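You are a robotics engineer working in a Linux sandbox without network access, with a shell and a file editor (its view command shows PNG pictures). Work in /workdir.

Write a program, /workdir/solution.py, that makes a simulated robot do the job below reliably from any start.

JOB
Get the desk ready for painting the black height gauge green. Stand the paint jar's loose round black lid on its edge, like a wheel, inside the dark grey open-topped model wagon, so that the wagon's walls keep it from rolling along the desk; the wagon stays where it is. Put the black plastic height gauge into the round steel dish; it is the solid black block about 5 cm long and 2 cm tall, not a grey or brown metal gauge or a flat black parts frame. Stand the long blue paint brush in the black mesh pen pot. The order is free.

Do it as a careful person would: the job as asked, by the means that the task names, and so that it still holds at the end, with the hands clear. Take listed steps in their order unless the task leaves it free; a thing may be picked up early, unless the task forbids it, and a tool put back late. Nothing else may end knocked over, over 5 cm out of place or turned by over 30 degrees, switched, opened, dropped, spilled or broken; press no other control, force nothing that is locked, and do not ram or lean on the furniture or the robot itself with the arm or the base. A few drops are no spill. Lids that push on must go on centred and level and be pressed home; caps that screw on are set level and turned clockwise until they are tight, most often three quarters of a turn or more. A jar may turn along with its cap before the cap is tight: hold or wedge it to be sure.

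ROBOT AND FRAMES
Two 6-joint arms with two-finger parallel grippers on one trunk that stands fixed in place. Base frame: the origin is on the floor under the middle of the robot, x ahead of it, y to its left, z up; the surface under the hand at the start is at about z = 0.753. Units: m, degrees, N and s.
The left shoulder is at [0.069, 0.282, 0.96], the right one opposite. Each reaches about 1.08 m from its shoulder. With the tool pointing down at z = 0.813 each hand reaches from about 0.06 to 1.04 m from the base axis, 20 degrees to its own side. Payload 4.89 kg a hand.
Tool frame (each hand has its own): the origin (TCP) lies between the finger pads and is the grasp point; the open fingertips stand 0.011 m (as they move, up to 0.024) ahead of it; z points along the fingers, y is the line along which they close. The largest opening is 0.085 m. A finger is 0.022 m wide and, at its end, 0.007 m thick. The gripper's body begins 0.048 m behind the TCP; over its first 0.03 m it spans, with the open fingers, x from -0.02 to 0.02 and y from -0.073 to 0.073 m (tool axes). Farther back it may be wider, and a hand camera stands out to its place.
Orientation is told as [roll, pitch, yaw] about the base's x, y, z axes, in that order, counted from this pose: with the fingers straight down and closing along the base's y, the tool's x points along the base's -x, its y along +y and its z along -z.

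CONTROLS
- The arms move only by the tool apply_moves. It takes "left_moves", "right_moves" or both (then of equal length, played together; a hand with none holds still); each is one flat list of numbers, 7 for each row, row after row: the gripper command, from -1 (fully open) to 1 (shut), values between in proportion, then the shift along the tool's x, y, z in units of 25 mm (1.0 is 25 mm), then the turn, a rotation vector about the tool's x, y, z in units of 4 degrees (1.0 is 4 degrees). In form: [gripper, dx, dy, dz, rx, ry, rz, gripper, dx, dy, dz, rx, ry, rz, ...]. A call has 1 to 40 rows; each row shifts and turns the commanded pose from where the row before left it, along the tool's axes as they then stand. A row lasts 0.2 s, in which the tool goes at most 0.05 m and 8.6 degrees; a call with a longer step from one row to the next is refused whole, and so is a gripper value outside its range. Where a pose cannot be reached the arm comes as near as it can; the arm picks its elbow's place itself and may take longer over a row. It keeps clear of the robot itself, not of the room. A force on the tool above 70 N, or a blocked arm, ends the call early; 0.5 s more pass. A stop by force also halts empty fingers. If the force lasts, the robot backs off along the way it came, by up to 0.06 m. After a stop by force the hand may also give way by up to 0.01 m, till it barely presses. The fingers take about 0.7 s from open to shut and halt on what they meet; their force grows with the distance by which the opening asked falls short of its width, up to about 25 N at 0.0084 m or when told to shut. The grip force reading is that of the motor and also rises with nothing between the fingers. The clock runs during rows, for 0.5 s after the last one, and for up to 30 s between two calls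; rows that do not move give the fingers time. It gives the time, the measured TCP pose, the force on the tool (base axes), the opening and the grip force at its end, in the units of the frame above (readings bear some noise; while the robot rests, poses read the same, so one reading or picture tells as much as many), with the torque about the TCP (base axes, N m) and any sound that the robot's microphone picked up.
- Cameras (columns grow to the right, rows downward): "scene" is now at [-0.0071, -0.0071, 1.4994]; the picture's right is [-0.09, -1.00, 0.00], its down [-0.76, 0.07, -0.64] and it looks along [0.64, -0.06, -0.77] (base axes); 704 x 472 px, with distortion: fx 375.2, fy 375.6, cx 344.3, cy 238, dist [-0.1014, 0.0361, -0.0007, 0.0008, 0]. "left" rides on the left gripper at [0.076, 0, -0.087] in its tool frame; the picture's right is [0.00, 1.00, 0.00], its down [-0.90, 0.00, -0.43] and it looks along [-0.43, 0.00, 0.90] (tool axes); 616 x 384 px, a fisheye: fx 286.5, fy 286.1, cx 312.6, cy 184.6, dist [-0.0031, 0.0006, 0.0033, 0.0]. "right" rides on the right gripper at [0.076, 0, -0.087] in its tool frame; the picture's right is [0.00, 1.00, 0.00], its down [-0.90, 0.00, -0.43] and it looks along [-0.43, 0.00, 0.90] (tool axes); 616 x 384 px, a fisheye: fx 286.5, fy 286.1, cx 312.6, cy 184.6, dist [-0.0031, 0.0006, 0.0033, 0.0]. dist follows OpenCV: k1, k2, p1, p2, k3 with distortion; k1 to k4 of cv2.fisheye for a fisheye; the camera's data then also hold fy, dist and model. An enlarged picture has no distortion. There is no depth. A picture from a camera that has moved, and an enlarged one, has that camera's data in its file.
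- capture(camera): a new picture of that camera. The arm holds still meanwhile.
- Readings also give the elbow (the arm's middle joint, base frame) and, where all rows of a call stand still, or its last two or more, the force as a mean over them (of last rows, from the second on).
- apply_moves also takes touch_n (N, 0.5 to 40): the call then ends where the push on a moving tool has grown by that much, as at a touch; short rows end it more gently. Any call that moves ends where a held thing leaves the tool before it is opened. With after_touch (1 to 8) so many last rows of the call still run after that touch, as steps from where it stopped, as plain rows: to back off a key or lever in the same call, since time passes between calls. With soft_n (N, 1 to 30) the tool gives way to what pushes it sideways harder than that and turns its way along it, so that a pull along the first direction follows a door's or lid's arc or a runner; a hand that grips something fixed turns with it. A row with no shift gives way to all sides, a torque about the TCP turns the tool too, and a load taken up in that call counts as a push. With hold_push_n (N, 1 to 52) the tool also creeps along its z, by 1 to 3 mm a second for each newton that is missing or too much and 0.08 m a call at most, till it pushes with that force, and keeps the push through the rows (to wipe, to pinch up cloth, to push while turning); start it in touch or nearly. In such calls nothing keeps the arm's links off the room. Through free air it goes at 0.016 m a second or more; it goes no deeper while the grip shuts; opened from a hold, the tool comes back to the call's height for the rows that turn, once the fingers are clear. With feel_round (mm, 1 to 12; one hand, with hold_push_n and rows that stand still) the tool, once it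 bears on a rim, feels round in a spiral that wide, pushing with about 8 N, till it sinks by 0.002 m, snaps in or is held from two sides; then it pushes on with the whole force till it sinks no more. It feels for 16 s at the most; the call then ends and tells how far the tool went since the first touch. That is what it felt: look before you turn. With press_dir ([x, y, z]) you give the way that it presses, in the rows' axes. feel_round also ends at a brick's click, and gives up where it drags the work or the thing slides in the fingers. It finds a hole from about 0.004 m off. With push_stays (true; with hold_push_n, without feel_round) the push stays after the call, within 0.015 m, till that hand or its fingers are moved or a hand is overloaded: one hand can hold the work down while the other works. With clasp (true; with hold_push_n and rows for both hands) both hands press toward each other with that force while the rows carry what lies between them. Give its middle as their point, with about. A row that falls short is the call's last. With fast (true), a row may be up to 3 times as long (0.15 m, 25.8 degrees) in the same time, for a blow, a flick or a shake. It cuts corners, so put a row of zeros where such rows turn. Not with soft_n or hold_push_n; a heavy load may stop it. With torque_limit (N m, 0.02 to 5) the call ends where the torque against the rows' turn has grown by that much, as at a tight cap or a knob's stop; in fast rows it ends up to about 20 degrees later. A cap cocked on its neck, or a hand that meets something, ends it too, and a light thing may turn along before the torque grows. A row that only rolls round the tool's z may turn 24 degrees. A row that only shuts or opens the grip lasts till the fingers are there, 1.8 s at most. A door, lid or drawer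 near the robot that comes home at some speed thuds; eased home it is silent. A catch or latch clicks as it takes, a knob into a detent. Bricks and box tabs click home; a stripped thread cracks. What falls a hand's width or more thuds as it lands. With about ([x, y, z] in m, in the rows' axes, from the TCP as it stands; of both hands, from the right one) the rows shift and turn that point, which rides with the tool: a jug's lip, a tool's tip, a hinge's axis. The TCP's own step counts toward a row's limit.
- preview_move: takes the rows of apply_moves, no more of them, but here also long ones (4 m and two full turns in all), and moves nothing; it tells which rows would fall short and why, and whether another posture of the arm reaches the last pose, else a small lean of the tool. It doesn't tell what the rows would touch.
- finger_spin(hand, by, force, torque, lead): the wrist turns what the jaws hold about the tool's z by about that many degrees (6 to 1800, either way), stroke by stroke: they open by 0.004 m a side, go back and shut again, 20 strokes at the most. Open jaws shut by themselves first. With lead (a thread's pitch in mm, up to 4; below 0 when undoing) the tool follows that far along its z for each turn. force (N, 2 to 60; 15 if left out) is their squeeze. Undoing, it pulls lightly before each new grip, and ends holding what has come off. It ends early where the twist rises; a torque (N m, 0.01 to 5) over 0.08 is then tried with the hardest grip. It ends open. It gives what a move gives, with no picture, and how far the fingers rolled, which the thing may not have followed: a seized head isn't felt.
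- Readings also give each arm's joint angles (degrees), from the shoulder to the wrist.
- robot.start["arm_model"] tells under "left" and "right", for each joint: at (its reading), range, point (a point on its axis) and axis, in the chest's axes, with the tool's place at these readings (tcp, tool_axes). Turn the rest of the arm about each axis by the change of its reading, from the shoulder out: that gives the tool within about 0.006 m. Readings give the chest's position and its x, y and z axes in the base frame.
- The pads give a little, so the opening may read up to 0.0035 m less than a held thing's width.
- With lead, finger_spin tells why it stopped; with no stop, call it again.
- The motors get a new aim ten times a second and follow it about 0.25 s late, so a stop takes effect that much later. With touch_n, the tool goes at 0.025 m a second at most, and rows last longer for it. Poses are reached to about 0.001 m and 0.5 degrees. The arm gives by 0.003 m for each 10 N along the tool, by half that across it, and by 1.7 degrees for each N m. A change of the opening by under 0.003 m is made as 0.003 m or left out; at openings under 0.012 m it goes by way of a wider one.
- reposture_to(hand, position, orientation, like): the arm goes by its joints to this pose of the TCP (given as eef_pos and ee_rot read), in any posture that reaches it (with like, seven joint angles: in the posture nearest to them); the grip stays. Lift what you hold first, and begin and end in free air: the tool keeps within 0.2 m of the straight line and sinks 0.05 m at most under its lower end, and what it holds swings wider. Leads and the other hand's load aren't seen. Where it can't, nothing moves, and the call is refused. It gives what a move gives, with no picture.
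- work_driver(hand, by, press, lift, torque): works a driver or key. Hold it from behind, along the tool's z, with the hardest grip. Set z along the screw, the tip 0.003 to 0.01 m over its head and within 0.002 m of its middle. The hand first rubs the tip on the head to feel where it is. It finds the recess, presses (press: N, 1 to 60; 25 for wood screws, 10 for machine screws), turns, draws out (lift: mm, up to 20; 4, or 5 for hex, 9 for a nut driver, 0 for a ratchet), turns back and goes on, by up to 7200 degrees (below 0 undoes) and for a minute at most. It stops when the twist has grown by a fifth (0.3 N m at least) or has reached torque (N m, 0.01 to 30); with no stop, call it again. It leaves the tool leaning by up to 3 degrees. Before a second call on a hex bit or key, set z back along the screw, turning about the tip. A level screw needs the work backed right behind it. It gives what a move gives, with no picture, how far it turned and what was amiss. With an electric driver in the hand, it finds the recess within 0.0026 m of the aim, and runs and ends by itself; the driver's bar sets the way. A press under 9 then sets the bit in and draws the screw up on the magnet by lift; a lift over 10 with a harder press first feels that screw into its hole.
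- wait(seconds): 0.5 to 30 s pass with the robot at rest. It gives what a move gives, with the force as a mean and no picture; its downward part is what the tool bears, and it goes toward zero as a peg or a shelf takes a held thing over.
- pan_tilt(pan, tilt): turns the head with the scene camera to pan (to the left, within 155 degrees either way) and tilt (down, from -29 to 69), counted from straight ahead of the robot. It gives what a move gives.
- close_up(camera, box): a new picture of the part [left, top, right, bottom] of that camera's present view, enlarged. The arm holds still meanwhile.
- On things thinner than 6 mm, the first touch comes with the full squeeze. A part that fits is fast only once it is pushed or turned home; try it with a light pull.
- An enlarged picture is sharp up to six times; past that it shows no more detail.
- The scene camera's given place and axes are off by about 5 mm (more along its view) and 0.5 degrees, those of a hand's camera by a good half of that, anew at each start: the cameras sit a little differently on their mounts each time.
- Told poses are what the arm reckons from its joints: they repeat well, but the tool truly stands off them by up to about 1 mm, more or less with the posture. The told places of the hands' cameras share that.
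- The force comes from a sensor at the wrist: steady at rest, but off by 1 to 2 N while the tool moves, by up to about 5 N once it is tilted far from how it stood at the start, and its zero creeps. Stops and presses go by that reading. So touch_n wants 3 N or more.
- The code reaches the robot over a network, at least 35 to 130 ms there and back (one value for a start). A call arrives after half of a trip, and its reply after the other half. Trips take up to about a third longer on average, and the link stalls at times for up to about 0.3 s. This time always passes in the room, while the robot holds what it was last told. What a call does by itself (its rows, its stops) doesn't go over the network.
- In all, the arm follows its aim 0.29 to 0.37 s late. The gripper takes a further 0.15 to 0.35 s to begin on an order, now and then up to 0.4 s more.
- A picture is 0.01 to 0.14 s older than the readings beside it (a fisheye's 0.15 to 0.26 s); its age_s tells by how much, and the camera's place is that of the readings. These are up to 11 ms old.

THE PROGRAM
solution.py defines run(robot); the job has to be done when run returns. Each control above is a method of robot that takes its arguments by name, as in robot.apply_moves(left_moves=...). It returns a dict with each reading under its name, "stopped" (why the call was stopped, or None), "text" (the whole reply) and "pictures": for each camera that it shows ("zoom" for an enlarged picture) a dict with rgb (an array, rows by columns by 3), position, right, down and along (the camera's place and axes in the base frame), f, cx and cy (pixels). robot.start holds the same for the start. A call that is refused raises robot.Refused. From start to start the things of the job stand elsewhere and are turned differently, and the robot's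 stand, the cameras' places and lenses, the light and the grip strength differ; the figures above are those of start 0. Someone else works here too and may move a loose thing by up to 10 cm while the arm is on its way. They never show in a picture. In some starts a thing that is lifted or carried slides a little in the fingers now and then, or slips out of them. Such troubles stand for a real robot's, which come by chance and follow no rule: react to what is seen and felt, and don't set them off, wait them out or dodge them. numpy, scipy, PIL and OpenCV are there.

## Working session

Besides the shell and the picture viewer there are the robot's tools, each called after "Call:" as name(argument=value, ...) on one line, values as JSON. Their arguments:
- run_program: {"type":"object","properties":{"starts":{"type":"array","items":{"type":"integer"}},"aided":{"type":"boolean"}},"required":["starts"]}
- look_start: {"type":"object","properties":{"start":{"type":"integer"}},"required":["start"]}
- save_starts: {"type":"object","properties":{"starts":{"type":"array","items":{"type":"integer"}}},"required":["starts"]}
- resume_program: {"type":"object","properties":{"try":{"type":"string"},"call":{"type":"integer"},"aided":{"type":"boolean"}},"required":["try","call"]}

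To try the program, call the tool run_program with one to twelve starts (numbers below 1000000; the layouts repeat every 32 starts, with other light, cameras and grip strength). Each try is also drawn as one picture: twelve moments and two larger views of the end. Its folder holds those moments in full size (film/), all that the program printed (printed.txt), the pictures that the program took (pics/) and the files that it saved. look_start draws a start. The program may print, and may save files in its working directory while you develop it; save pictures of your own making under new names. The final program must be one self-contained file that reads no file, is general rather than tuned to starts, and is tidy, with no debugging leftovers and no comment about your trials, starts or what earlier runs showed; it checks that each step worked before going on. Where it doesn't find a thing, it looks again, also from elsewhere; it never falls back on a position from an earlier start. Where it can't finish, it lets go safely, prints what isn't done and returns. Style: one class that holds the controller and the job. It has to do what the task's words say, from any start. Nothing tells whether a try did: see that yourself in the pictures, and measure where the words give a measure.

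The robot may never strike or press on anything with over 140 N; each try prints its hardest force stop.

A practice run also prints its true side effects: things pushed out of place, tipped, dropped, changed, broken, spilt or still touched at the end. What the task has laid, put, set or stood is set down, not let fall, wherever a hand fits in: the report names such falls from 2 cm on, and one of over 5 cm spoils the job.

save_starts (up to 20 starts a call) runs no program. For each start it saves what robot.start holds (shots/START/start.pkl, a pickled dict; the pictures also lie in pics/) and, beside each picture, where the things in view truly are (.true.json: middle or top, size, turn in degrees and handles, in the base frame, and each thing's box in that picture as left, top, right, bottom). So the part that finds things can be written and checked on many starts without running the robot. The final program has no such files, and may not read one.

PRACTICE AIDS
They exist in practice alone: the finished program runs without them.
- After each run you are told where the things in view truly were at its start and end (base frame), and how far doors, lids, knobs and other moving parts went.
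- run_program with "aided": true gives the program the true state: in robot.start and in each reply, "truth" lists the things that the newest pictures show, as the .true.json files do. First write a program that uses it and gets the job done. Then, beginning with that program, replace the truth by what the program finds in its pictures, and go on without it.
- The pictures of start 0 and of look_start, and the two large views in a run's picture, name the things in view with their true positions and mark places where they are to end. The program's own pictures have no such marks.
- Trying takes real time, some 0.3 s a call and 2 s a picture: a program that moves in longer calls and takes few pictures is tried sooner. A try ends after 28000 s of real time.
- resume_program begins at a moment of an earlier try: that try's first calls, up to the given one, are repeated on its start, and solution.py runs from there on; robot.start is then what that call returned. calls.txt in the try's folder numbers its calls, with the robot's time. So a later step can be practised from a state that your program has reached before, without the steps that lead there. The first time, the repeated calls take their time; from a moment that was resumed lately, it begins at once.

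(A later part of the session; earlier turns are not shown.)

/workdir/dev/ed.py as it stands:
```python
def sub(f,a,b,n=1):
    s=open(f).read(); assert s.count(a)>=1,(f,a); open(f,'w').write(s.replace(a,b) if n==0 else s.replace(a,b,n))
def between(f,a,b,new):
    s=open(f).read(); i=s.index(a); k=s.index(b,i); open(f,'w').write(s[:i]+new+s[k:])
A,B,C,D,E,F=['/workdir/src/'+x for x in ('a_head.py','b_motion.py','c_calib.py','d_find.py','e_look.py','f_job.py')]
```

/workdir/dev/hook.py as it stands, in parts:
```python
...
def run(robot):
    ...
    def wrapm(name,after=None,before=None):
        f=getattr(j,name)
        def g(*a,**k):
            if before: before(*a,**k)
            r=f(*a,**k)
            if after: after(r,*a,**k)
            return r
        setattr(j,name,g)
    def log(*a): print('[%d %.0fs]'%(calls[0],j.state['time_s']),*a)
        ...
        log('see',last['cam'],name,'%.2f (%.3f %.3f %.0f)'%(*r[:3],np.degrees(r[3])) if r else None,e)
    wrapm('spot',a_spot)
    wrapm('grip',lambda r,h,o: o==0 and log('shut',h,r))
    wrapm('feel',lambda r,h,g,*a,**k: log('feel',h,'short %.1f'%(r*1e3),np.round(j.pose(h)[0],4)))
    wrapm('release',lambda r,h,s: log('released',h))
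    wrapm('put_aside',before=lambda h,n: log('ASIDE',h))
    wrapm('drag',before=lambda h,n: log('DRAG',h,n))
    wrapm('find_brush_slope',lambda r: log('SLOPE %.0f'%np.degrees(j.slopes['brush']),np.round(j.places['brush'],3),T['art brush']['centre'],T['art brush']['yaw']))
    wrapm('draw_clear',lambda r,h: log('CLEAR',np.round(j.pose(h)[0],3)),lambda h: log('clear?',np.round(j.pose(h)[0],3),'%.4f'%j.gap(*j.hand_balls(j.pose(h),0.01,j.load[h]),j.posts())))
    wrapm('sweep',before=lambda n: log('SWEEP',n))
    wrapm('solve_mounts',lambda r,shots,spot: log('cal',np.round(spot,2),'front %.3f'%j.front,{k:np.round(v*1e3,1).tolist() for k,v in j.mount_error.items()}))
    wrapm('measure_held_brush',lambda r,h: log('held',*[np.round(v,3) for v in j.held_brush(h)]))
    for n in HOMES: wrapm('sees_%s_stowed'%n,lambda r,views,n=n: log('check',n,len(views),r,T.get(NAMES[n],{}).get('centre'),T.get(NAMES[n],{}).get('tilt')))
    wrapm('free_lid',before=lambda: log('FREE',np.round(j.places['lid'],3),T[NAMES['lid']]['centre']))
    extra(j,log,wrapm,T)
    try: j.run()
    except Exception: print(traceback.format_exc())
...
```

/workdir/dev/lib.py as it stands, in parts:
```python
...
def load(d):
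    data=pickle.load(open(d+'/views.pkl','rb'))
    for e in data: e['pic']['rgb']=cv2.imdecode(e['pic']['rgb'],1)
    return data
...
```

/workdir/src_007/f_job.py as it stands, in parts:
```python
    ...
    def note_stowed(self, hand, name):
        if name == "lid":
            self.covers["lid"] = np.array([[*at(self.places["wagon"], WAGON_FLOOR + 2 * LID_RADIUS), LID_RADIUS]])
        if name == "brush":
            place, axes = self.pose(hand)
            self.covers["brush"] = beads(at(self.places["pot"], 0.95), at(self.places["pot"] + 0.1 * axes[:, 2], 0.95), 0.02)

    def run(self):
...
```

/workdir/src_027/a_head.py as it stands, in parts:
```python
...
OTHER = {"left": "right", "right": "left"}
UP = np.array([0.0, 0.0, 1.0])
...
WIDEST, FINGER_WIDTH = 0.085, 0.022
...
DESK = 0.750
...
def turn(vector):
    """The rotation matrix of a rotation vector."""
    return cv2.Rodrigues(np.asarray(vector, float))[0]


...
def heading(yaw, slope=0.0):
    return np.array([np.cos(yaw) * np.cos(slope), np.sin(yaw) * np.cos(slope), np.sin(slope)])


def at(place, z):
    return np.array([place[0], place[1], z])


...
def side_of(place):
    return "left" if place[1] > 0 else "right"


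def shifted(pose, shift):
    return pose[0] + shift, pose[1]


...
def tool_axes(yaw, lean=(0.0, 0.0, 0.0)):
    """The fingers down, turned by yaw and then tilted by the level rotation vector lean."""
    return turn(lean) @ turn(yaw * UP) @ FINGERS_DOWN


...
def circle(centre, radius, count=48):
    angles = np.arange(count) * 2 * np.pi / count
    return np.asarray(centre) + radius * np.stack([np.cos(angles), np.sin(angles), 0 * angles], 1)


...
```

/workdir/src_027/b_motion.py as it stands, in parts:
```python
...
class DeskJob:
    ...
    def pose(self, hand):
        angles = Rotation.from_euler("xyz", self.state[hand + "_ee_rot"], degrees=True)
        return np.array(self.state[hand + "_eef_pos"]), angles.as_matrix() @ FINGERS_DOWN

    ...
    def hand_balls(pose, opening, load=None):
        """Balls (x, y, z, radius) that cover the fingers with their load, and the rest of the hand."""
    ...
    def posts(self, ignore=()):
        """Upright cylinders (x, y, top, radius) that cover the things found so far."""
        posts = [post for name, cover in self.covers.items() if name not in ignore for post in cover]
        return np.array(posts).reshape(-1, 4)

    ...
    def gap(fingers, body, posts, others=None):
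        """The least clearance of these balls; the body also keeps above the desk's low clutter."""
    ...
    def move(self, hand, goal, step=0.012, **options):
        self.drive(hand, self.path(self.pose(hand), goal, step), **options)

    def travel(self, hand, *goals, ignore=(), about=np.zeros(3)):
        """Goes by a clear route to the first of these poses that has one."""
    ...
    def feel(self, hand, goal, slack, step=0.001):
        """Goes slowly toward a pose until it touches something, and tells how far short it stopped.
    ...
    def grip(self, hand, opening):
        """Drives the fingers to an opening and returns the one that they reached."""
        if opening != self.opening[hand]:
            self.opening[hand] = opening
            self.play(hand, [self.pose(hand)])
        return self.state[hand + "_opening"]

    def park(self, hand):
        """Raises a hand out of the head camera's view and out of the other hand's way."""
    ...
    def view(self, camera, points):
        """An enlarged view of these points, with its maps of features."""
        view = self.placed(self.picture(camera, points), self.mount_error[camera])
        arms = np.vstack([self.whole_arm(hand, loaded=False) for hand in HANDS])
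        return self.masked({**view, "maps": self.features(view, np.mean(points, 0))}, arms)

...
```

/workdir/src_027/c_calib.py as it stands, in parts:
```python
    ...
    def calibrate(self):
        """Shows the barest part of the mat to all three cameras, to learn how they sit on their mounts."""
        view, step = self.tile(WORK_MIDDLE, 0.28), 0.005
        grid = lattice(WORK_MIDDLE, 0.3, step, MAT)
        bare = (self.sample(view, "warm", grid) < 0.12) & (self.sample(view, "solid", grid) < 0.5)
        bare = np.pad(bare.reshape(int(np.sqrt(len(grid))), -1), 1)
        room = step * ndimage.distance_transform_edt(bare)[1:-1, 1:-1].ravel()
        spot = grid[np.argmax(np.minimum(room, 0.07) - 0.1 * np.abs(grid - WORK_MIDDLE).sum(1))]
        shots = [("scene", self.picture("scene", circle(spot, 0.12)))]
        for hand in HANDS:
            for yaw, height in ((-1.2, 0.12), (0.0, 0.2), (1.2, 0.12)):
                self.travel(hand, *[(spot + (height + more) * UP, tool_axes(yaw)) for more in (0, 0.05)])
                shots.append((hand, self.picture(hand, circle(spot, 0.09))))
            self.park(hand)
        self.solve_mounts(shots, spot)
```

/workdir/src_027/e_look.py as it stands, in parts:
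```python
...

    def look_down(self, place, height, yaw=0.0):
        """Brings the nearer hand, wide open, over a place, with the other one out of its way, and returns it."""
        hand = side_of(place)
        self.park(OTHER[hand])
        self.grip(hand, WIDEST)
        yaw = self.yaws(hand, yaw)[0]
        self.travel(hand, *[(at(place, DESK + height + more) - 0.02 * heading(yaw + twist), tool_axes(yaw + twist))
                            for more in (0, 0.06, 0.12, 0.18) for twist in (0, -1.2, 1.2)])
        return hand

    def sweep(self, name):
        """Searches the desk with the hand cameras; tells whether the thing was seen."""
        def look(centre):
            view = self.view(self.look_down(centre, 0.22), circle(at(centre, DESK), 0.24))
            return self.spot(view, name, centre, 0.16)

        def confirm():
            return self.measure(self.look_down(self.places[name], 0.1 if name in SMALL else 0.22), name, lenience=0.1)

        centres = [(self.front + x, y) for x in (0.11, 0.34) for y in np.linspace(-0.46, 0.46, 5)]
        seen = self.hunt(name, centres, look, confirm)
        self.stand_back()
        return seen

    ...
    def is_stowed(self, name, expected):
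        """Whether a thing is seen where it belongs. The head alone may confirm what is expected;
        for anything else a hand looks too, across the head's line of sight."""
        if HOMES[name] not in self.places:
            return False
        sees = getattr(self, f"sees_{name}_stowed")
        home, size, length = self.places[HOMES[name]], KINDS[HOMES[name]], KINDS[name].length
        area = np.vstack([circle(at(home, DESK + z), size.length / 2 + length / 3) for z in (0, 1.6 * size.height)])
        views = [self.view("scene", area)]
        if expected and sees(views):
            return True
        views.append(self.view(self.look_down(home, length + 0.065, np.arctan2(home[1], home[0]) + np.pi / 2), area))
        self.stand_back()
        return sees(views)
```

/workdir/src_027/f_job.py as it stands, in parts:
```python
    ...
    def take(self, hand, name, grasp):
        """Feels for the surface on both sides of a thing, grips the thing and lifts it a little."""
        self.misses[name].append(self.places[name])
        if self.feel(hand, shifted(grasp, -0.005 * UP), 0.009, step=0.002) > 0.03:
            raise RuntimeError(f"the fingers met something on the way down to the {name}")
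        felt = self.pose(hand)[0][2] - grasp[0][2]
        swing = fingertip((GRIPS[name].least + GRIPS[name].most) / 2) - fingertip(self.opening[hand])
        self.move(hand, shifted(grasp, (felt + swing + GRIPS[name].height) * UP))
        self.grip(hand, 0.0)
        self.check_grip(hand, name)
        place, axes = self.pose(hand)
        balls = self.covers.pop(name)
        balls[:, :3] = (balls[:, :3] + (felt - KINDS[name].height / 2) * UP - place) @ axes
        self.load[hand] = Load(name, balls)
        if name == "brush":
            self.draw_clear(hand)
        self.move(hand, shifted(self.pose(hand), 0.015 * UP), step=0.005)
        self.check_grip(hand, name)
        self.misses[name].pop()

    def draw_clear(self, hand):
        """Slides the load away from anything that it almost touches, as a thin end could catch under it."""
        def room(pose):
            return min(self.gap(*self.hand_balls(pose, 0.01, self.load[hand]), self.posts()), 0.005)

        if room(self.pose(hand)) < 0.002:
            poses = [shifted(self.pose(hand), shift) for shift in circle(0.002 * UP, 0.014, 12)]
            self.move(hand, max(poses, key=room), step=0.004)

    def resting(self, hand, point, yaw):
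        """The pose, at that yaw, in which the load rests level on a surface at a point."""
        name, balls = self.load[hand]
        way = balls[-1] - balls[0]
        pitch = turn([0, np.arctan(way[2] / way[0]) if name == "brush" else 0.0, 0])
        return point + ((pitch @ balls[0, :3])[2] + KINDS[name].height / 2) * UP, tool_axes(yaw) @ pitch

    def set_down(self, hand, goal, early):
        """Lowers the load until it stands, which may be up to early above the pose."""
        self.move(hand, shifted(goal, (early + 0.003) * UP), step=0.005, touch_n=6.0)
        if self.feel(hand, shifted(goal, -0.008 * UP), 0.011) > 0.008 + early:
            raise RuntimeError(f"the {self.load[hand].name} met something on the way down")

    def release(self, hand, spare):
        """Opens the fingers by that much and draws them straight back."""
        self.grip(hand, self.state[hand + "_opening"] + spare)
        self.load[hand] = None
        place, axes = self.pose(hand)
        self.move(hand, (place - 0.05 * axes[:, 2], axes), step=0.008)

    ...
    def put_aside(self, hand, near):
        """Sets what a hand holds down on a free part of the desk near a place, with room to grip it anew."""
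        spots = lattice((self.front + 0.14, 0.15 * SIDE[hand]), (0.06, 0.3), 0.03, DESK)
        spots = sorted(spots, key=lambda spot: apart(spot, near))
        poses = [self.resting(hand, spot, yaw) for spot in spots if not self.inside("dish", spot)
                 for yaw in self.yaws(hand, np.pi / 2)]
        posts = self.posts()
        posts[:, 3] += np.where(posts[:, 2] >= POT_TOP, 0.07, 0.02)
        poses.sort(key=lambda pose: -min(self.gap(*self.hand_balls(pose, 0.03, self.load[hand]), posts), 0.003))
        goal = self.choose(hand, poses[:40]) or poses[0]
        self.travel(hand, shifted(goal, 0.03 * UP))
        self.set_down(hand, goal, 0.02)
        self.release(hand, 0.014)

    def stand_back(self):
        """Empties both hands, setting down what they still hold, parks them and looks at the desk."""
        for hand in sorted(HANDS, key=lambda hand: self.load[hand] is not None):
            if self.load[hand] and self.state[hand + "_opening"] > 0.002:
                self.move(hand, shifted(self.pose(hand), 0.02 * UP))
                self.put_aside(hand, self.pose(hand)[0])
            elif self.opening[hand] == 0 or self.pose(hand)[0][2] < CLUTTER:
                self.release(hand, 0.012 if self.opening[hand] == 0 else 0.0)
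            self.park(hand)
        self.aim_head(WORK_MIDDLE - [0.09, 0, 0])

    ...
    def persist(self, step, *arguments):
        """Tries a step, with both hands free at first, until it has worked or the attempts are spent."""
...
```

```bash
cd /workdir; cat > /tmp/e1.py <<'EOF'
exec(open('/workdir/dev/ed.py').read())
sub(C,'''                self.travel(hand, *[(spot + (height + more) * UP, tool_axes(yaw)) for more in (0, 0.05)])
''','''                self.travel(hand, *[(spot + [-back, 0, height + more], tool_axes(yaw))
                                    for back in (0, 0.05, 0.1, 0.15) for more in (0, 0.05)])
''')
between(E,'    def look_down(','    def sweep(','''    def look_down(self, place, height, yaw=0.0, lean=0.0):
        """Brings the nearer hand, wide open, over a place, with the other one out of its way, and returns it.
        A hand that leans stands back from the place and looks low across it."""
        hand = side_of(place)
        self.park(OTHER[hand])
        self.grip(hand, WIDEST)
        yaws = [way + twist for twist in (0, -0.5, 0.5) for way in self.yaws(hand, yaw)]
        self.travel(hand, *[(at(place, DESK + z) - (0.02 + z * np.tan(lean)) * heading(yaw),
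                             tool_axes(yaw, lean * heading(yaw - np.pi / 2)))
                            for z in height + np.array([0, 0.06, 0.12, 0.18]) for yaw in yaws])
        return hand

''')
sub(E,'''        for anything else a hand looks too, across the head's line of sight."""''','''        for anything else a hand looks too: across the wagon's walls, or across the head's line of sight."""''')
sub(E,'''        views.append(self.view(self.look_down(home, length + 0.065, np.arctan2(home[1], home[0]) + np.pi / 2), area))
''','''        if name == "lid":
            hand = self.look_down(home, 0.13, home[2] + np.pi / 2, lean=0.5)
        else:
            hand = self.look_down(home, length + 0.065, np.arctan2(home[1], home[0]) + np.pi / 2)
        views.append(self.view(hand, area))
''')
sub(F,'''            self.draw_clear(hand)
''','''            self.make_room(hand, [0.002 * UP, *circle(0.002 * UP, 0.014, 12)], 0.004)
''')
between(F,'    def draw_clear(','    def resting(','''    def make_room(self, hand, shifts, margin):
        """Frees a load from what it could catch on, by the first of these shifts that leaves it a margin."""
        def room(pose):
            return min(self.gap(*self.hand_balls(pose, 0.01, self.load[hand]), self.posts()), margin)

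        self.move(hand, max((shifted(self.pose(hand), shift) for shift in shifts), key=room), step=0.004)

''')
sub(F,'''                self.move(hand, shifted(self.pose(hand), 0.02 * UP))
                self.put_aside''','''                self.make_room(hand, np.outer(np.arange(0.02, 0.15, 0.02), UP), 0.015)
                self.put_aside''')
sub(F,'''        self.travel(hand, shifted(goal, 0.03 * UP))
        self.set_down(hand, goal, 0.02)
''','''        self.travel(hand, shifted(goal, 0.04 * UP))
        self.feel(hand, shifted(goal, -0.008 * UP), 0.011, step=0.0015)
''')
between(F,'    def set_down(','    def release(',open(F).read().split('    def set_down(')[1].split('    def release(')[0].join(['    def set_down(','']))
s=open('/workdir/dev/hook.py').read()
i=s.index("    wrapm('draw_clear'"); k=s.index('\n',i)
s=s[:i]+"    wrapm('make_room',lambda r,h,*a: log('ROOM',np.round(j.pose(h)[0],3)),lambda h,*a: log('room?',np.round(j.pose(h)[0],3),'%.4f'%j.gap(*j.hand_balls(j.pose(h),0.01,j.load[h]),j.posts())))"+s[k:]
open('/workdir/dev/hook.py','w').write(s)
EOF
python3 /tmp/e1.py; diff -r src_027 src; grep -h "check brush . False" runs/01[6-9]*/log.txt runs/02[0-6]*/log.txt | grep -E "0\.8[3-5]" | head; grep -h "check gauge" runs/02[5-8]*/log.txt | awk '{print $5,$6}' | sort | uniq -c; cat build.sh
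```

```text
diff -r src_027/c_calib.py src/c_calib.py
75c75,76
<                 self.travel(hand, *[(spot + (height + more) * UP, tool_axes(yaw)) for more in (0, 0.05)])
---
>                 self.travel(hand, *[(spot + [-back, 0, height + more], tool_axes(yaw))
>                                     for back in (0, 0.05, 0.1, 0.15) for more in (0, 0.05)])
diff -r src_027/e_look.py src/e_look.py
116,117c116,118
<     def look_down(self, place, height, yaw=0.0):
<         """Brings the nearer hand, wide open, over a place, with the other one out of its way, and returns it."""
---
>     def look_down(self, place, height, yaw=0.0, lean=0.0):
>         """Brings the nearer hand, wide open, over a place, with the other one out of its way, and returns it.
>         A hand that leans stands back from the place and looks low across it."""
121,123c122,125
<         yaw = self.yaws(hand, yaw)[0]
<         self.travel(hand, *[(at(place, DESK + height + more) - 0.02 * heading(yaw + twist), tool_axes(yaw + twist))
<                             for more in (0, 0.06, 0.12, 0.18) for twist in (0, -1.2, 1.2)])
---
>         yaws = [way + twist for twist in (0, -0.5, 0.5) for way in self.yaws(hand, yaw)]
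>         self.travel(hand, *[(at(place, DESK + z) - (0.02 + z * np.tan(lean)) * heading(yaw),
>                              tool_axes(yaw, lean * heading(yaw - np.pi / 2)))
>                             for z in height + np.array([0, 0.06, 0.12, 0.18]) for yaw in yaws])
244c246
<         for anything else a hand looks too, across the head's line of sight."""
---
>         for anything else a hand looks too: across the wagon's walls, or across the head's line of sight."""
253c255,259
<         views.append(self.view(self.look_down(home, length + 0.065, np.arctan2(home[1], home[0]) + np.pi / 2), area))
---
>         if name == "lid":
>             hand = self.look_down(home, 0.13, home[2] + np.pi / 2, lean=0.5)
>         else:
>             hand = self.look_down(home, length + 0.065, np.arctan2(home[1], home[0]) + np.pi / 2)
>         views.append(self.view(hand, area))
diff -r src_027/f_job.py src/f_job.py
94c94
<             self.draw_clear(hand)
---
>             self.make_room(hand, [0.002 * UP, *circle(0.002 * UP, 0.014, 12)], 0.004)
99,100c99,100
<     def draw_clear(self, hand):
<         """Slides the load away from anything that it almost touches, as a thin end could catch under it."""
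---
>     def make_room(self, hand, shifts, margin):
>         """Frees a load from what it could catch on, by the first of these shifts that leaves it a margin."""
102c102
<             return min(self.gap(*self.hand_balls(pose, 0.01, self.load[hand]), self.posts()), 0.005)
---
>             return min(self.gap(*self.hand_balls(pose, 0.01, self.load[hand]), self.posts()), margin)
104,106c104
<         if room(self.pose(hand)) < 0.002:
<             poses = [shifted(self.pose(hand), shift) for shift in circle(0.002 * UP, 0.014, 12)]
<             self.move(hand, max(poses, key=room), step=0.004)
---
>         self.move(hand, max((shifted(self.pose(hand), shift) for shift in shifts), key=room), step=0.004)
148,149c146,147
<         self.travel(hand, shifted(goal, 0.03 * UP))
<         self.set_down(hand, goal, 0.02)
---
>         self.travel(hand, shifted(goal, 0.04 * UP))
>         self.feel(hand, shifted(goal, -0.008 * UP), 0.011, step=0.0015)
156c154
<                 self.move(hand, shifted(self.pose(hand), 0.02 * UP))
---
>                 self.make_room(hand, np.outer(np.arange(0.02, 0.15, 0.02), UP), 0.015)
      2 1 False
     36 1 True
      7 2 False
      2 2 True
#!/bin/bash
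cd /workdir; cat src/*.py $1 > solution.py; python3 -m py_compile solution.py && wc solution.py
```

```bash
cd /workdir; cat > dev/x_side.py <<'EOF'

def extra(j,log,wrapm,T):
    rng=np.random.default_rng(); real=j.set_down; first=[True]
    def set_down(hand,goal,early):
        if j.load[hand].name=='wheel' and first[0]:
            first[0]=False; w=j.places['wagon'][2]
            c=goal[0]+goal[1]@j.load[hand].balls[0,:3]; R=turn(rng.choice([-1,1])*0.5*heading(w))
            goal=(c+R@(goal[0]-c)+0.012*UP+rng.uniform(-0.018,0.018)*heading(w),R@goal[1])
            j.move(hand,shifted(goal,0.02*UP)); j.move(hand,goal,step=0.004); return
        real(hand,goal,early)
    j.set_down=set_down
    isst=j.is_stowed
    def run():
        j.persist(j.prepare); j.persist(j.survey); j.persist(isst,'lid',False)
        j.persist(j.stow,'lid'); j.persist(isst,'lid',False)
    j.run=run
EOF
./build.sh "dev/hook.py dev/x_side.py"
```

```text
 1603 10246 89196 solution.py
```

Call:
run_program(starts=[214,218,76,29,82,47,55,70], aided=true)

```text
start 214: the program ran to its end; ended at 128 s after 106 calls; force stops 0; side effects: none; picture: runs/030_start214/film.png
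truly, at the start (base frame, m): green paint lid middle [0.382, 0.05, 0.755], turned -90.0 degrees; open wagon floor top [0.622, 0.073, 0.765], turned -92.0 degrees; black height gauge middle [0.709, -0.185, 0.763], turned -127.0 degrees; dish top [0.556, -0.318, 0.764], turned 62.0 degrees; art brush middle [0.44, 0.218, 0.755], turned -20.0 degrees; pen pot middle [0.447, 0.446, 0.799], turned 53.0 degrees; steel parts dish middle [0.556, -0.318, 0.771], turned 62.0 degrees; green paint jar middle [0.491, 0.009, 0.77], turned 29.0 degrees; desk lamp head middle [0.966, 0.229, 1.17], turned to -0.0 degrees (shut -25.0, open 50.0); tweezers middle [0.703, 0.284, 0.757], turned -58.0 degrees; open wagon middle [0.622, 0.073, 0.767], turned -92.0 degrees; tweezers leg middle [0.705, 0.289, 0.757], turned to -0.0 degrees (shut 0.0, open 5.0); model shunter middle [0.71, -0.485, 0.794], turned -90.0 degrees
truly, at the end (base frame, m): green paint lid middle [0.616, 0.093, 0.781], turned 88.0 degrees; open wagon floor top [0.622, 0.073, 0.765], turned -92.0 degrees; black height gauge middle [0.709, -0.185, 0.763], turned -127.0 degrees; dish top [0.556, -0.318, 0.764], turned 62.0 degrees; art brush middle [0.44, 0.218, 0.755], turned -20.0 degrees; pen pot middle [0.447, 0.446, 0.799], turned 53.0 degrees
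truly, parts that move: desk lamp head turns from -25 (shut) to 50 (open) degrees: -0 at the start, -0 to -0 on the way, -0 at the end; tweezers leg turns from 0 (shut) to 5 (open) degrees: -0 at the start, -0 to -0 on the way, -0 at the end; open wagon axle turns from 0 (shut) to 360 (open) degrees: -0 at the start, -0 to -0 on the way, 0 at the end; open wagon axle turns from 0 (shut) to 360 (open) degrees: -0 at the start, -0 to -0 on the way, 0 at the end

start 218: the program ran to its end; ended at 131 s after 111 calls; force stops 0; side effects: none; picture: runs/030_start218/film.png
truly, at the start (base frame, m): green paint lid middle [0.432, -0.05, 0.755], turned -90.0 degrees; open wagon floor top [0.612, 0.167, 0.765], turned 169.0 degrees; black height gauge middle [0.826, -0.245, 0.763], turned -46.0 degrees; dish top [0.519, -0.25, 0.764], turned 134.0 degrees; art brush middle [0.436, 0.35, 0.755], turned 80.0 degrees; pen pot middle [0.47, 0.131, 0.799], turned -11.0 degrees; open wagon middle [0.612, 0.167, 0.767], turned 169.0 degrees; tweezers middle [0.753, 0.184, 0.757], turned -58.0 degrees; tweezers leg middle [0.755, 0.189, 0.757], turned to -0.0 degrees (shut 0.0, open 5.0); sprue offcut middle [0.522, -0.236, 0.765], turned 169.0 degrees; sprue offcut middle [0.517, -0.266, 0.765], turned 154.0 degrees; steel parts dish middle [0.519, -0.25, 0.771], turned 134.0 degrees; green paint jar middle [0.534, -0.089, 0.77], turned -85.0 degrees; cross screwdriver middle [0.87, 0.36, 0.765], turned -4.0 degrees; scratched height gauge middle [0.795, -0.031, 0.759], turned 180.0 degrees; desk lamp head middle [1.016, 0.129, 1.17], turned to -0.0 degrees (shut -25.0, open 50.0)
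truly, at the end (base frame, m): green paint lid middle [0.638, 0.169, 0.781], turned 170.0 degrees; open wagon floor top [0.612, 0.167, 0.765], turned 169.0 degrees; black height gauge middle [0.826, -0.245, 0.763], turned -46.0 degrees; dish top [0.519, -0.25, 0.764], turned 134.0 degrees; art brush middle [0.436, 0.35, 0.755], turned 80.0 degrees; pen pot middle [0.47, 0.131, 0.799], turned -11.0 degrees
truly, parts that move: tweezers leg turns from 0 (shut) to 5 (open) degrees: -0 at the start, -0 to -0 on the way, -0 at the end; desk lamp head turns from -25 (shut) to 50 (open) degrees: -0 at the start, -0 to -0 on the way, -0 at the end; open wagon axle turns from 0 (shut) to 360 (open) degrees: -0 at the start, -0 to 0.1 on the way, 0.1 at the end; open wagon axle turns from 0 (shut) to 360 (open) degrees: -0 at the start, -0 to -0 on the way, -0 at the end; open wagon axle turns from 0 (shut) to 360 (open) degrees: 0.1 at the start, 0.1 to 0.1 on the way, 0.1 at the end

start 76: the program ran to its end; ended at 125 s after 108 calls; force stops 0; side effects: none; picture: runs/030_start76/film.png
truly, at the start (base frame, m): green paint lid middle [0.432, 0.05, 0.755], turned -90.0 degrees; open wagon floor top [0.458, 0.16, 0.765], turned -143.0 degrees; black height gauge middle [0.731, -0.013, 0.763], turned -135.0 degrees; dish top [0.535, -0.454, 0.764], turned -161.0 degrees; art brush middle [0.482, 0.466, 0.755], turned -152.0 degrees; pen pot middle [0.61, 0.39, 0.799], turned -109.0 degrees; rubber stamp middle [0.635, 0.69, 0.788], turned -90.0 degrees; small screwdriver middle [0.79, 0.605, 0.754], turned 28.0 degrees; tweezers middle [0.753, 0.284, 0.757], turned -58.0 degrees; tweezers leg middle [0.755, 0.289, 0.757], turned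 to -0.0 degrees (shut 0.0, open 5.0); cross screwdriver middle [0.87, 0.46, 0.765], turned -4.0 degrees; green paint jar middle [0.613, -0.218, 0.77], turned 41.0 degrees; open wagon middle [0.458, 0.16, 0.767], turned -143.0 degrees
truly, at the end (base frame, m): green paint lid middle [0.447, 0.16, 0.781], turned 37.0 degrees; open wagon floor top [0.458, 0.16, 0.765], turned -143.0 degrees; black height gauge middle [0.731, -0.013, 0.763], turned -135.0 degrees; dish top [0.535, -0.454, 0.764], turned -161.0 degrees; art brush middle [0.482, 0.466, 0.755], turned -152.0 degrees; pen pot middle [0.61, 0.39, 0.799], turned -109.0 degrees
truly, parts that move: tweezers leg turns from 0 (shut) to 5 (open) degrees: -0 at the start, -0 to -0 on the way, -0 at the end; keyboard fn key slides from 0 (shut) to 4 (open) mm: -0 at the start, -0 to -0 on the way, -0 at the end; keyboard menu key slides from 0 (shut) to 4 (open) mm: -0 at the start, -0 to -0 on the way, -0 at the end; keyboard second alt key slides from 0 (shut) to 4 (open) mm: -0 at the start, -0 to -0 on the way, -0 at the end; open wagon axle turns from 0 (shut) to 360 (open) degrees: -0 at the start, -0 to 0.3 on the way, 0.3 at the end; open wagon axle turns from 0 (shut) to 360 (open) degrees: -0 at the start, -0 to 0.3 on the way, 0.3 at the end

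start 29: the program ran to its end; ended at 245 s after 178 calls; force stops 0; side effects: none; picture: runs/030_start29/film.png
truly, at the start (base frame, m): green paint lid middle [0.432, 0.0, 0.755], turned -90.0 degrees; open wagon floor top [0.607, -0.016, 0.765], turned 84.0 degrees; black height gauge middle [0.76, -0.143, 0.763], turned -17.0 degrees; dish top [0.549, -0.269, 0.764], turned -81.0 degrees; art brush middle [0.466, 0.209, 0.755], turned 112.0 degrees; pen pot middle [0.622, 0.415, 0.799], turned -151.0 degrees; tweezers middle [0.753, 0.234, 0.757], turned -58.0 degrees; tweezers leg middle [0.755, 0.239, 0.757], turned to -0.0 degrees (shut 0.0, open 5.0); steel parts dish middle [0.549, -0.269, 0.771], turned -81.0 degrees; green paint jar middle [0.485, -0.106, 0.77], turned -105.0 degrees; open wagon middle [0.607, -0.016, 0.767], turned 84.0 degrees
truly, at the end (base frame, m): green paint lid middle [0.609, -0.014, 0.781], turned 84.0 degrees; open wagon floor top [0.607, -0.015, 0.765], turned 84.0 degrees; black height gauge middle [0.76, -0.143, 0.763], turned -17.0 degrees; dish top [0.549, -0.269, 0.764], turned -81.0 degrees; art brush middle [0.466, 0.209, 0.755], turned 112.0 degrees; pen pot middle [0.622, 0.415, 0.799], turned -151.0 degrees
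truly, parts that move: tweezers leg turns from 0 (shut) to 5 (open) degrees: -0 at the start, -0 to -0 on the way, -0 at the end; open wagon axle turns from 0 (shut) to 360 (open) degrees: 0 at the start, -0.1 to 0 on the way, 0 at the end; open wagon axle turns from 0 (shut) to 360 (open) degrees: 0 at the start, -0.1 to 1.4 on the way, 1.4 at the end; open wagon axle turns from 0 (shut) to 360 (open) degrees: 11.6 at the start, 8.4 to 11.6 on the way, 8.4 at the end; open wagon axle turns from 0 (shut) to 360 (open) degrees: 10.3 at the start, 7.1 to 10.3 on the way, 7.1 at the end; open wagon axle turns from 0 (shut) to 360 (open) degrees: 9.8 at the start, 9.8 to 9.8 on the way, 9.8 at the end

start 82: the program ran to its end; ended at 248 s after 185 calls; force stops 0; side effects: none; picture: runs/030_start82/film.png
truly, at the start (base frame, m): green paint lid middle [0.382, 0.0, 0.755], turned -90.0 degrees; open wagon floor top [0.575, 0.069, 0.765], turned -79.0 degrees; black height gauge middle [0.769, -0.202, 0.763], turned 86.0 degrees; dish top [0.515, -0.278, 0.764], turned -88.0 degrees; art brush middle [0.444, 0.104, 0.755], turned 171.0 degrees; pen pot middle [0.475, 0.361, 0.799], turned -141.0 degrees; green paint jar middle [0.575, -0.118, 0.77], turned 63.0 degrees; steel parts dish middle [0.515, -0.278, 0.771], turned -88.0 degrees; open wagon middle [0.575, 0.069, 0.767], turned -79.0 degrees; tweezers middle [0.703, 0.234, 0.757], turned -58.0 degrees; tweezers leg middle [0.705, 0.239, 0.757], turned to -0.0 degrees (shut 0.0, open 5.0); studded height gauge middle [0.766, -0.016, 0.759], turned -82.0 degrees; desk lamp head middle [0.966, 0.179, 1.17], turned to -0.0 degrees (shut -25.0, open 50.0); scratched height gauge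 middle [0.745, 0.019, 0.759], turned 180.0 degrees
truly, at the end (base frame, m): green paint lid middle [0.574, 0.074, 0.781], turned -78.0 degrees; open wagon floor top [0.574, 0.072, 0.765], turned -79.0 degrees; black height gauge middle [0.769, -0.202, 0.763], turned 86.0 degrees; dish top [0.515, -0.278, 0.764], turned -88.0 degrees; art brush middle [0.444, 0.104, 0.755], turned 171.0 degrees; pen pot middle [0.475, 0.361, 0.799], turned -141.0 degrees
truly, parts that move: tweezers leg turns from 0 (shut) to 5 (open) degrees: -0 at the start, -0 to -0 on the way, -0 at the end; desk lamp head turns from -25 (shut) to 50 (open) degrees: -0 at the start, -0 to -0 on the way, -0 at the end; open wagon axle turns from 0 (shut) to 360 (open) degrees: -0 at the start, -0 to 0.1 on the way, 0.1 at the end; open wagon axle turns from 0 (shut) to 360 (open) degrees: -0 at the start, -0 to 0.1 on the way, 0.1 at the end; open wagon axle turns from 0 (shut) to 360 (open) degrees: -33 at the start, -33.3 to -30.7 on the way, -30.7 at the end; open wagon axle turns from 0 (shut) to 360 (open) degrees: -33 at the start, -33.3 to -30.7 on the way, -30.7 at the end

start 47: the program ran to its end; ended at 263 s after 236 calls; force stops 0; side effects: none; picture: runs/030_start47/film.png
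truly, at the start (base frame, m): green paint lid middle [0.382, 0.0, 0.755], turned -90.0 degrees; open wagon floor top [0.46, 0.005, 0.765], turned 54.0 degrees; black height gauge middle [0.791, -0.179, 0.763], turned 178.0 degrees; dish top [0.48, -0.501, 0.764], turned 133.0 degrees; art brush middle [0.615, 0.343, 0.755], turned -175.0 degrees; pen pot middle [0.57, 0.179, 0.799], turned -96.0 degrees; tweezers middle [0.703, 0.234, 0.757], turned -58.0 degrees; green paint jar middle [0.499, -0.315, 0.77], turned -174.0 degrees; tweezers leg middle [0.705, 0.239, 0.757], turned to -0.0 degrees (shut 0.0, open 5.0); open wagon middle [0.46, 0.005, 0.767], turned 54.0 degrees; sprue offcut middle [0.483, -0.487, 0.765], turned 168.0 degrees; desk lamp head middle [0.966, 0.179, 1.17], turned to -0.0 degrees (shut -25.0, open 50.0); steel parts dish middle [0.48, -0.501, 0.771], turned 133.0 degrees; sprue offcut middle [0.478, -0.517, 0.765], turned 153.0 degrees
truly, at the end (base frame, m): green paint lid middle [0.458, 0.002, 0.781], turned 54.0 degrees; open wagon floor top [0.46, 0.005, 0.765], turned 54.0 degrees; black height gauge middle [0.791, -0.179, 0.763], turned 178.0 degrees; dish top [0.48, -0.501, 0.764], turned 133.0 degrees; art brush middle [0.615, 0.343, 0.755], turned -175.0 degrees; pen pot middle [0.57, 0.179, 0.799], turned -96.0 degrees; sprue offcut middle [0.483, -0.487, 0.765], turned 168.0 degrees; green paint jar middle [0.499, -0.315, 0.77], turned -174.0 degrees
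truly, parts that move: tweezers leg turns from 0 (shut) to 5 (open) degrees: -0 at the start, -0 to -0 on the way, -0 at the end; desk lamp head turns from -25 (shut) to 50 (open) degrees: -0 at the start, -0 to -0 on the way, -0 at the end; open wagon axle turns from 0 (shut) to 360 (open) degrees: -0 at the start, -0.3 to 5.9 on the way, 5.7 at the end; open wagon axle turns from 0 (shut) to 360 (open) degrees: -0 at the start, -0.3 to -0 on the way, -0.3 at the end; open wagon axle turns from 0 (shut) to 360 (open) degrees: 5.9 at the start, 5.9 to 5.9 on the way, 5.9 at the end; open wagon axle turns from 0 (shut) to 360 (open) degrees: 5.9 at the start, 5.9 to 5.9 on the way, 5.9 at the end

start 55: the program ran to its end; ended at 127 s after 107 calls; force stops 0; side effects: none; picture: runs/030_start55/film.png
truly, at the start (base frame, m): green paint lid middle [0.382, 0.05, 0.755], turned -90.0 degrees; open wagon floor top [0.463, 0.086, 0.765], turned 51.0 degrees; black height gauge middle [0.682, 0.001, 0.763], turned 97.0 degrees; dish top [0.563, -0.305, 0.764], turned 56.0 degrees; art brush middle [0.539, 0.473, 0.755], turned -56.0 degrees; pen pot middle [0.492, 0.235, 0.799], turned -7.0 degrees; green paint jar middle [0.532, -0.018, 0.77], turned -128.0 degrees; steel parts dish middle [0.563, -0.305, 0.771], turned 56.0 degrees; open wagon middle [0.463, 0.086, 0.767], turned 51.0 degrees; studded height gauge middle [0.766, 0.034, 0.759], turned -82.0 degrees; scratched height gauge middle [0.745, 0.069, 0.759], turned 180.0 degrees; zip bag middle [0.813, -0.052, 0.754], its own corners [[0.786, -0.029, 0.753], [0.794, -0.081, 0.754], [0.839, -0.074, 0.754], [0.832, -0.023, 0.753]], 100% lying open; leaflet bag middle [0.832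, -0.069, 0.753], its own corners [[0.792, -0.027, 0.753], [0.787, -0.105, 0.753], [0.871, -0.11, 0.753], [0.876, -0.033, 0.753]], 100% lying open; grey height gauge middle [0.786, 0.076, 0.76], turned -53.0 degrees
truly, at the end (base frame, m): green paint lid middle [0.456, 0.087, 0.781], turned 51.0 degrees; open wagon floor top [0.463, 0.086, 0.765], turned 51.0 degrees; black height gauge middle [0.682, 0.001, 0.763], turned 97.0 degrees; dish top [0.563, -0.305, 0.764], turned 56.0 degrees; art brush middle [0.539, 0.473, 0.755], turned -56.0 degrees; pen pot middle [0.492, 0.235, 0.799], turned -7.0 degrees
truly, parts that move: tweezers leg turns from 0 (shut) to 5 (open) degrees: -0 at the start, -0 to -0 on the way, -0 at the end; open wagon axle turns from 0 (shut) to 360 (open) degrees: -0 at the start, -0 to 0.2 on the way, 0.2 at the end; open wagon axle turns from 0 (shut) to 360 (open) degrees: -0 at the start, -0 to 0.2 on the way, 0.2 at the end

start 70: the program ran to its end; ended at 132 s after 106 calls; force stops 0; side effects: none; picture: runs/030_start70/film.png
truly, at the start (base frame, m): green paint lid middle [0.382, 0.0, 0.755], turned -90.0 degrees; open wagon floor top [0.554, 0.02, 0.765], turned 83.0 degrees; black height gauge middle [0.686, -0.135, 0.763], turned 149.0 degrees; dish top [0.455, -0.469, 0.764], turned 95.0 degrees; art brush middle [0.439, 0.121, 0.755], turned -4.0 degrees; pen pot middle [0.54, 0.461, 0.799], turned -139.0 degrees; steel parts dish middle [0.455, -0.469, 0.771], turned 95.0 degrees; model shunter middle [0.71, -0.535, 0.794], turned -90.0 degrees; green paint jar middle [0.46, 0.045, 0.77], turned -134.0 degrees; tweezers middle [0.703, 0.234, 0.757], turned -58.0 degrees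; tweezers leg middle [0.705, 0.239, 0.757], turned to -0.0 degrees (shut 0.0, open 5.0)
truly, at the end (base frame, m): green paint lid middle [0.554, 0.019, 0.781], turned 88.0 degrees; open wagon floor top [0.554, 0.02, 0.765], turned 83.0 degrees; black height gauge middle [0.686, -0.135, 0.763], turned 149.0 degrees; dish top [0.455, -0.469, 0.764], turned 95.0 degrees; art brush middle [0.439, 0.121, 0.755], turned -4.0 degrees; pen pot middle [0.54, 0.461, 0.799], turned -139.0 degrees; steel parts dish middle [0.455, -0.469, 0.771], turned 95.0 degrees
truly, parts that move: tweezers leg turns from 0 (shut) to 5 (open) degrees: -0 at the start, -0 to -0 on the way, -0 at the end; open wagon axle turns from 0 (shut) to 360 (open) degrees: -0 at the start, -0.1 to -0 on the way, -0.1 at the end; open wagon axle turns from 0 (shut) to 360 (open) degrees: -0 at the start, -0.1 to -0 on the way, -0.1 at the end; open wagon axle turns from 0 (shut) to 360 (open) degrees: -0.1 at the start, -0.1 to -0.1 on the way, -0.1 at the end
```

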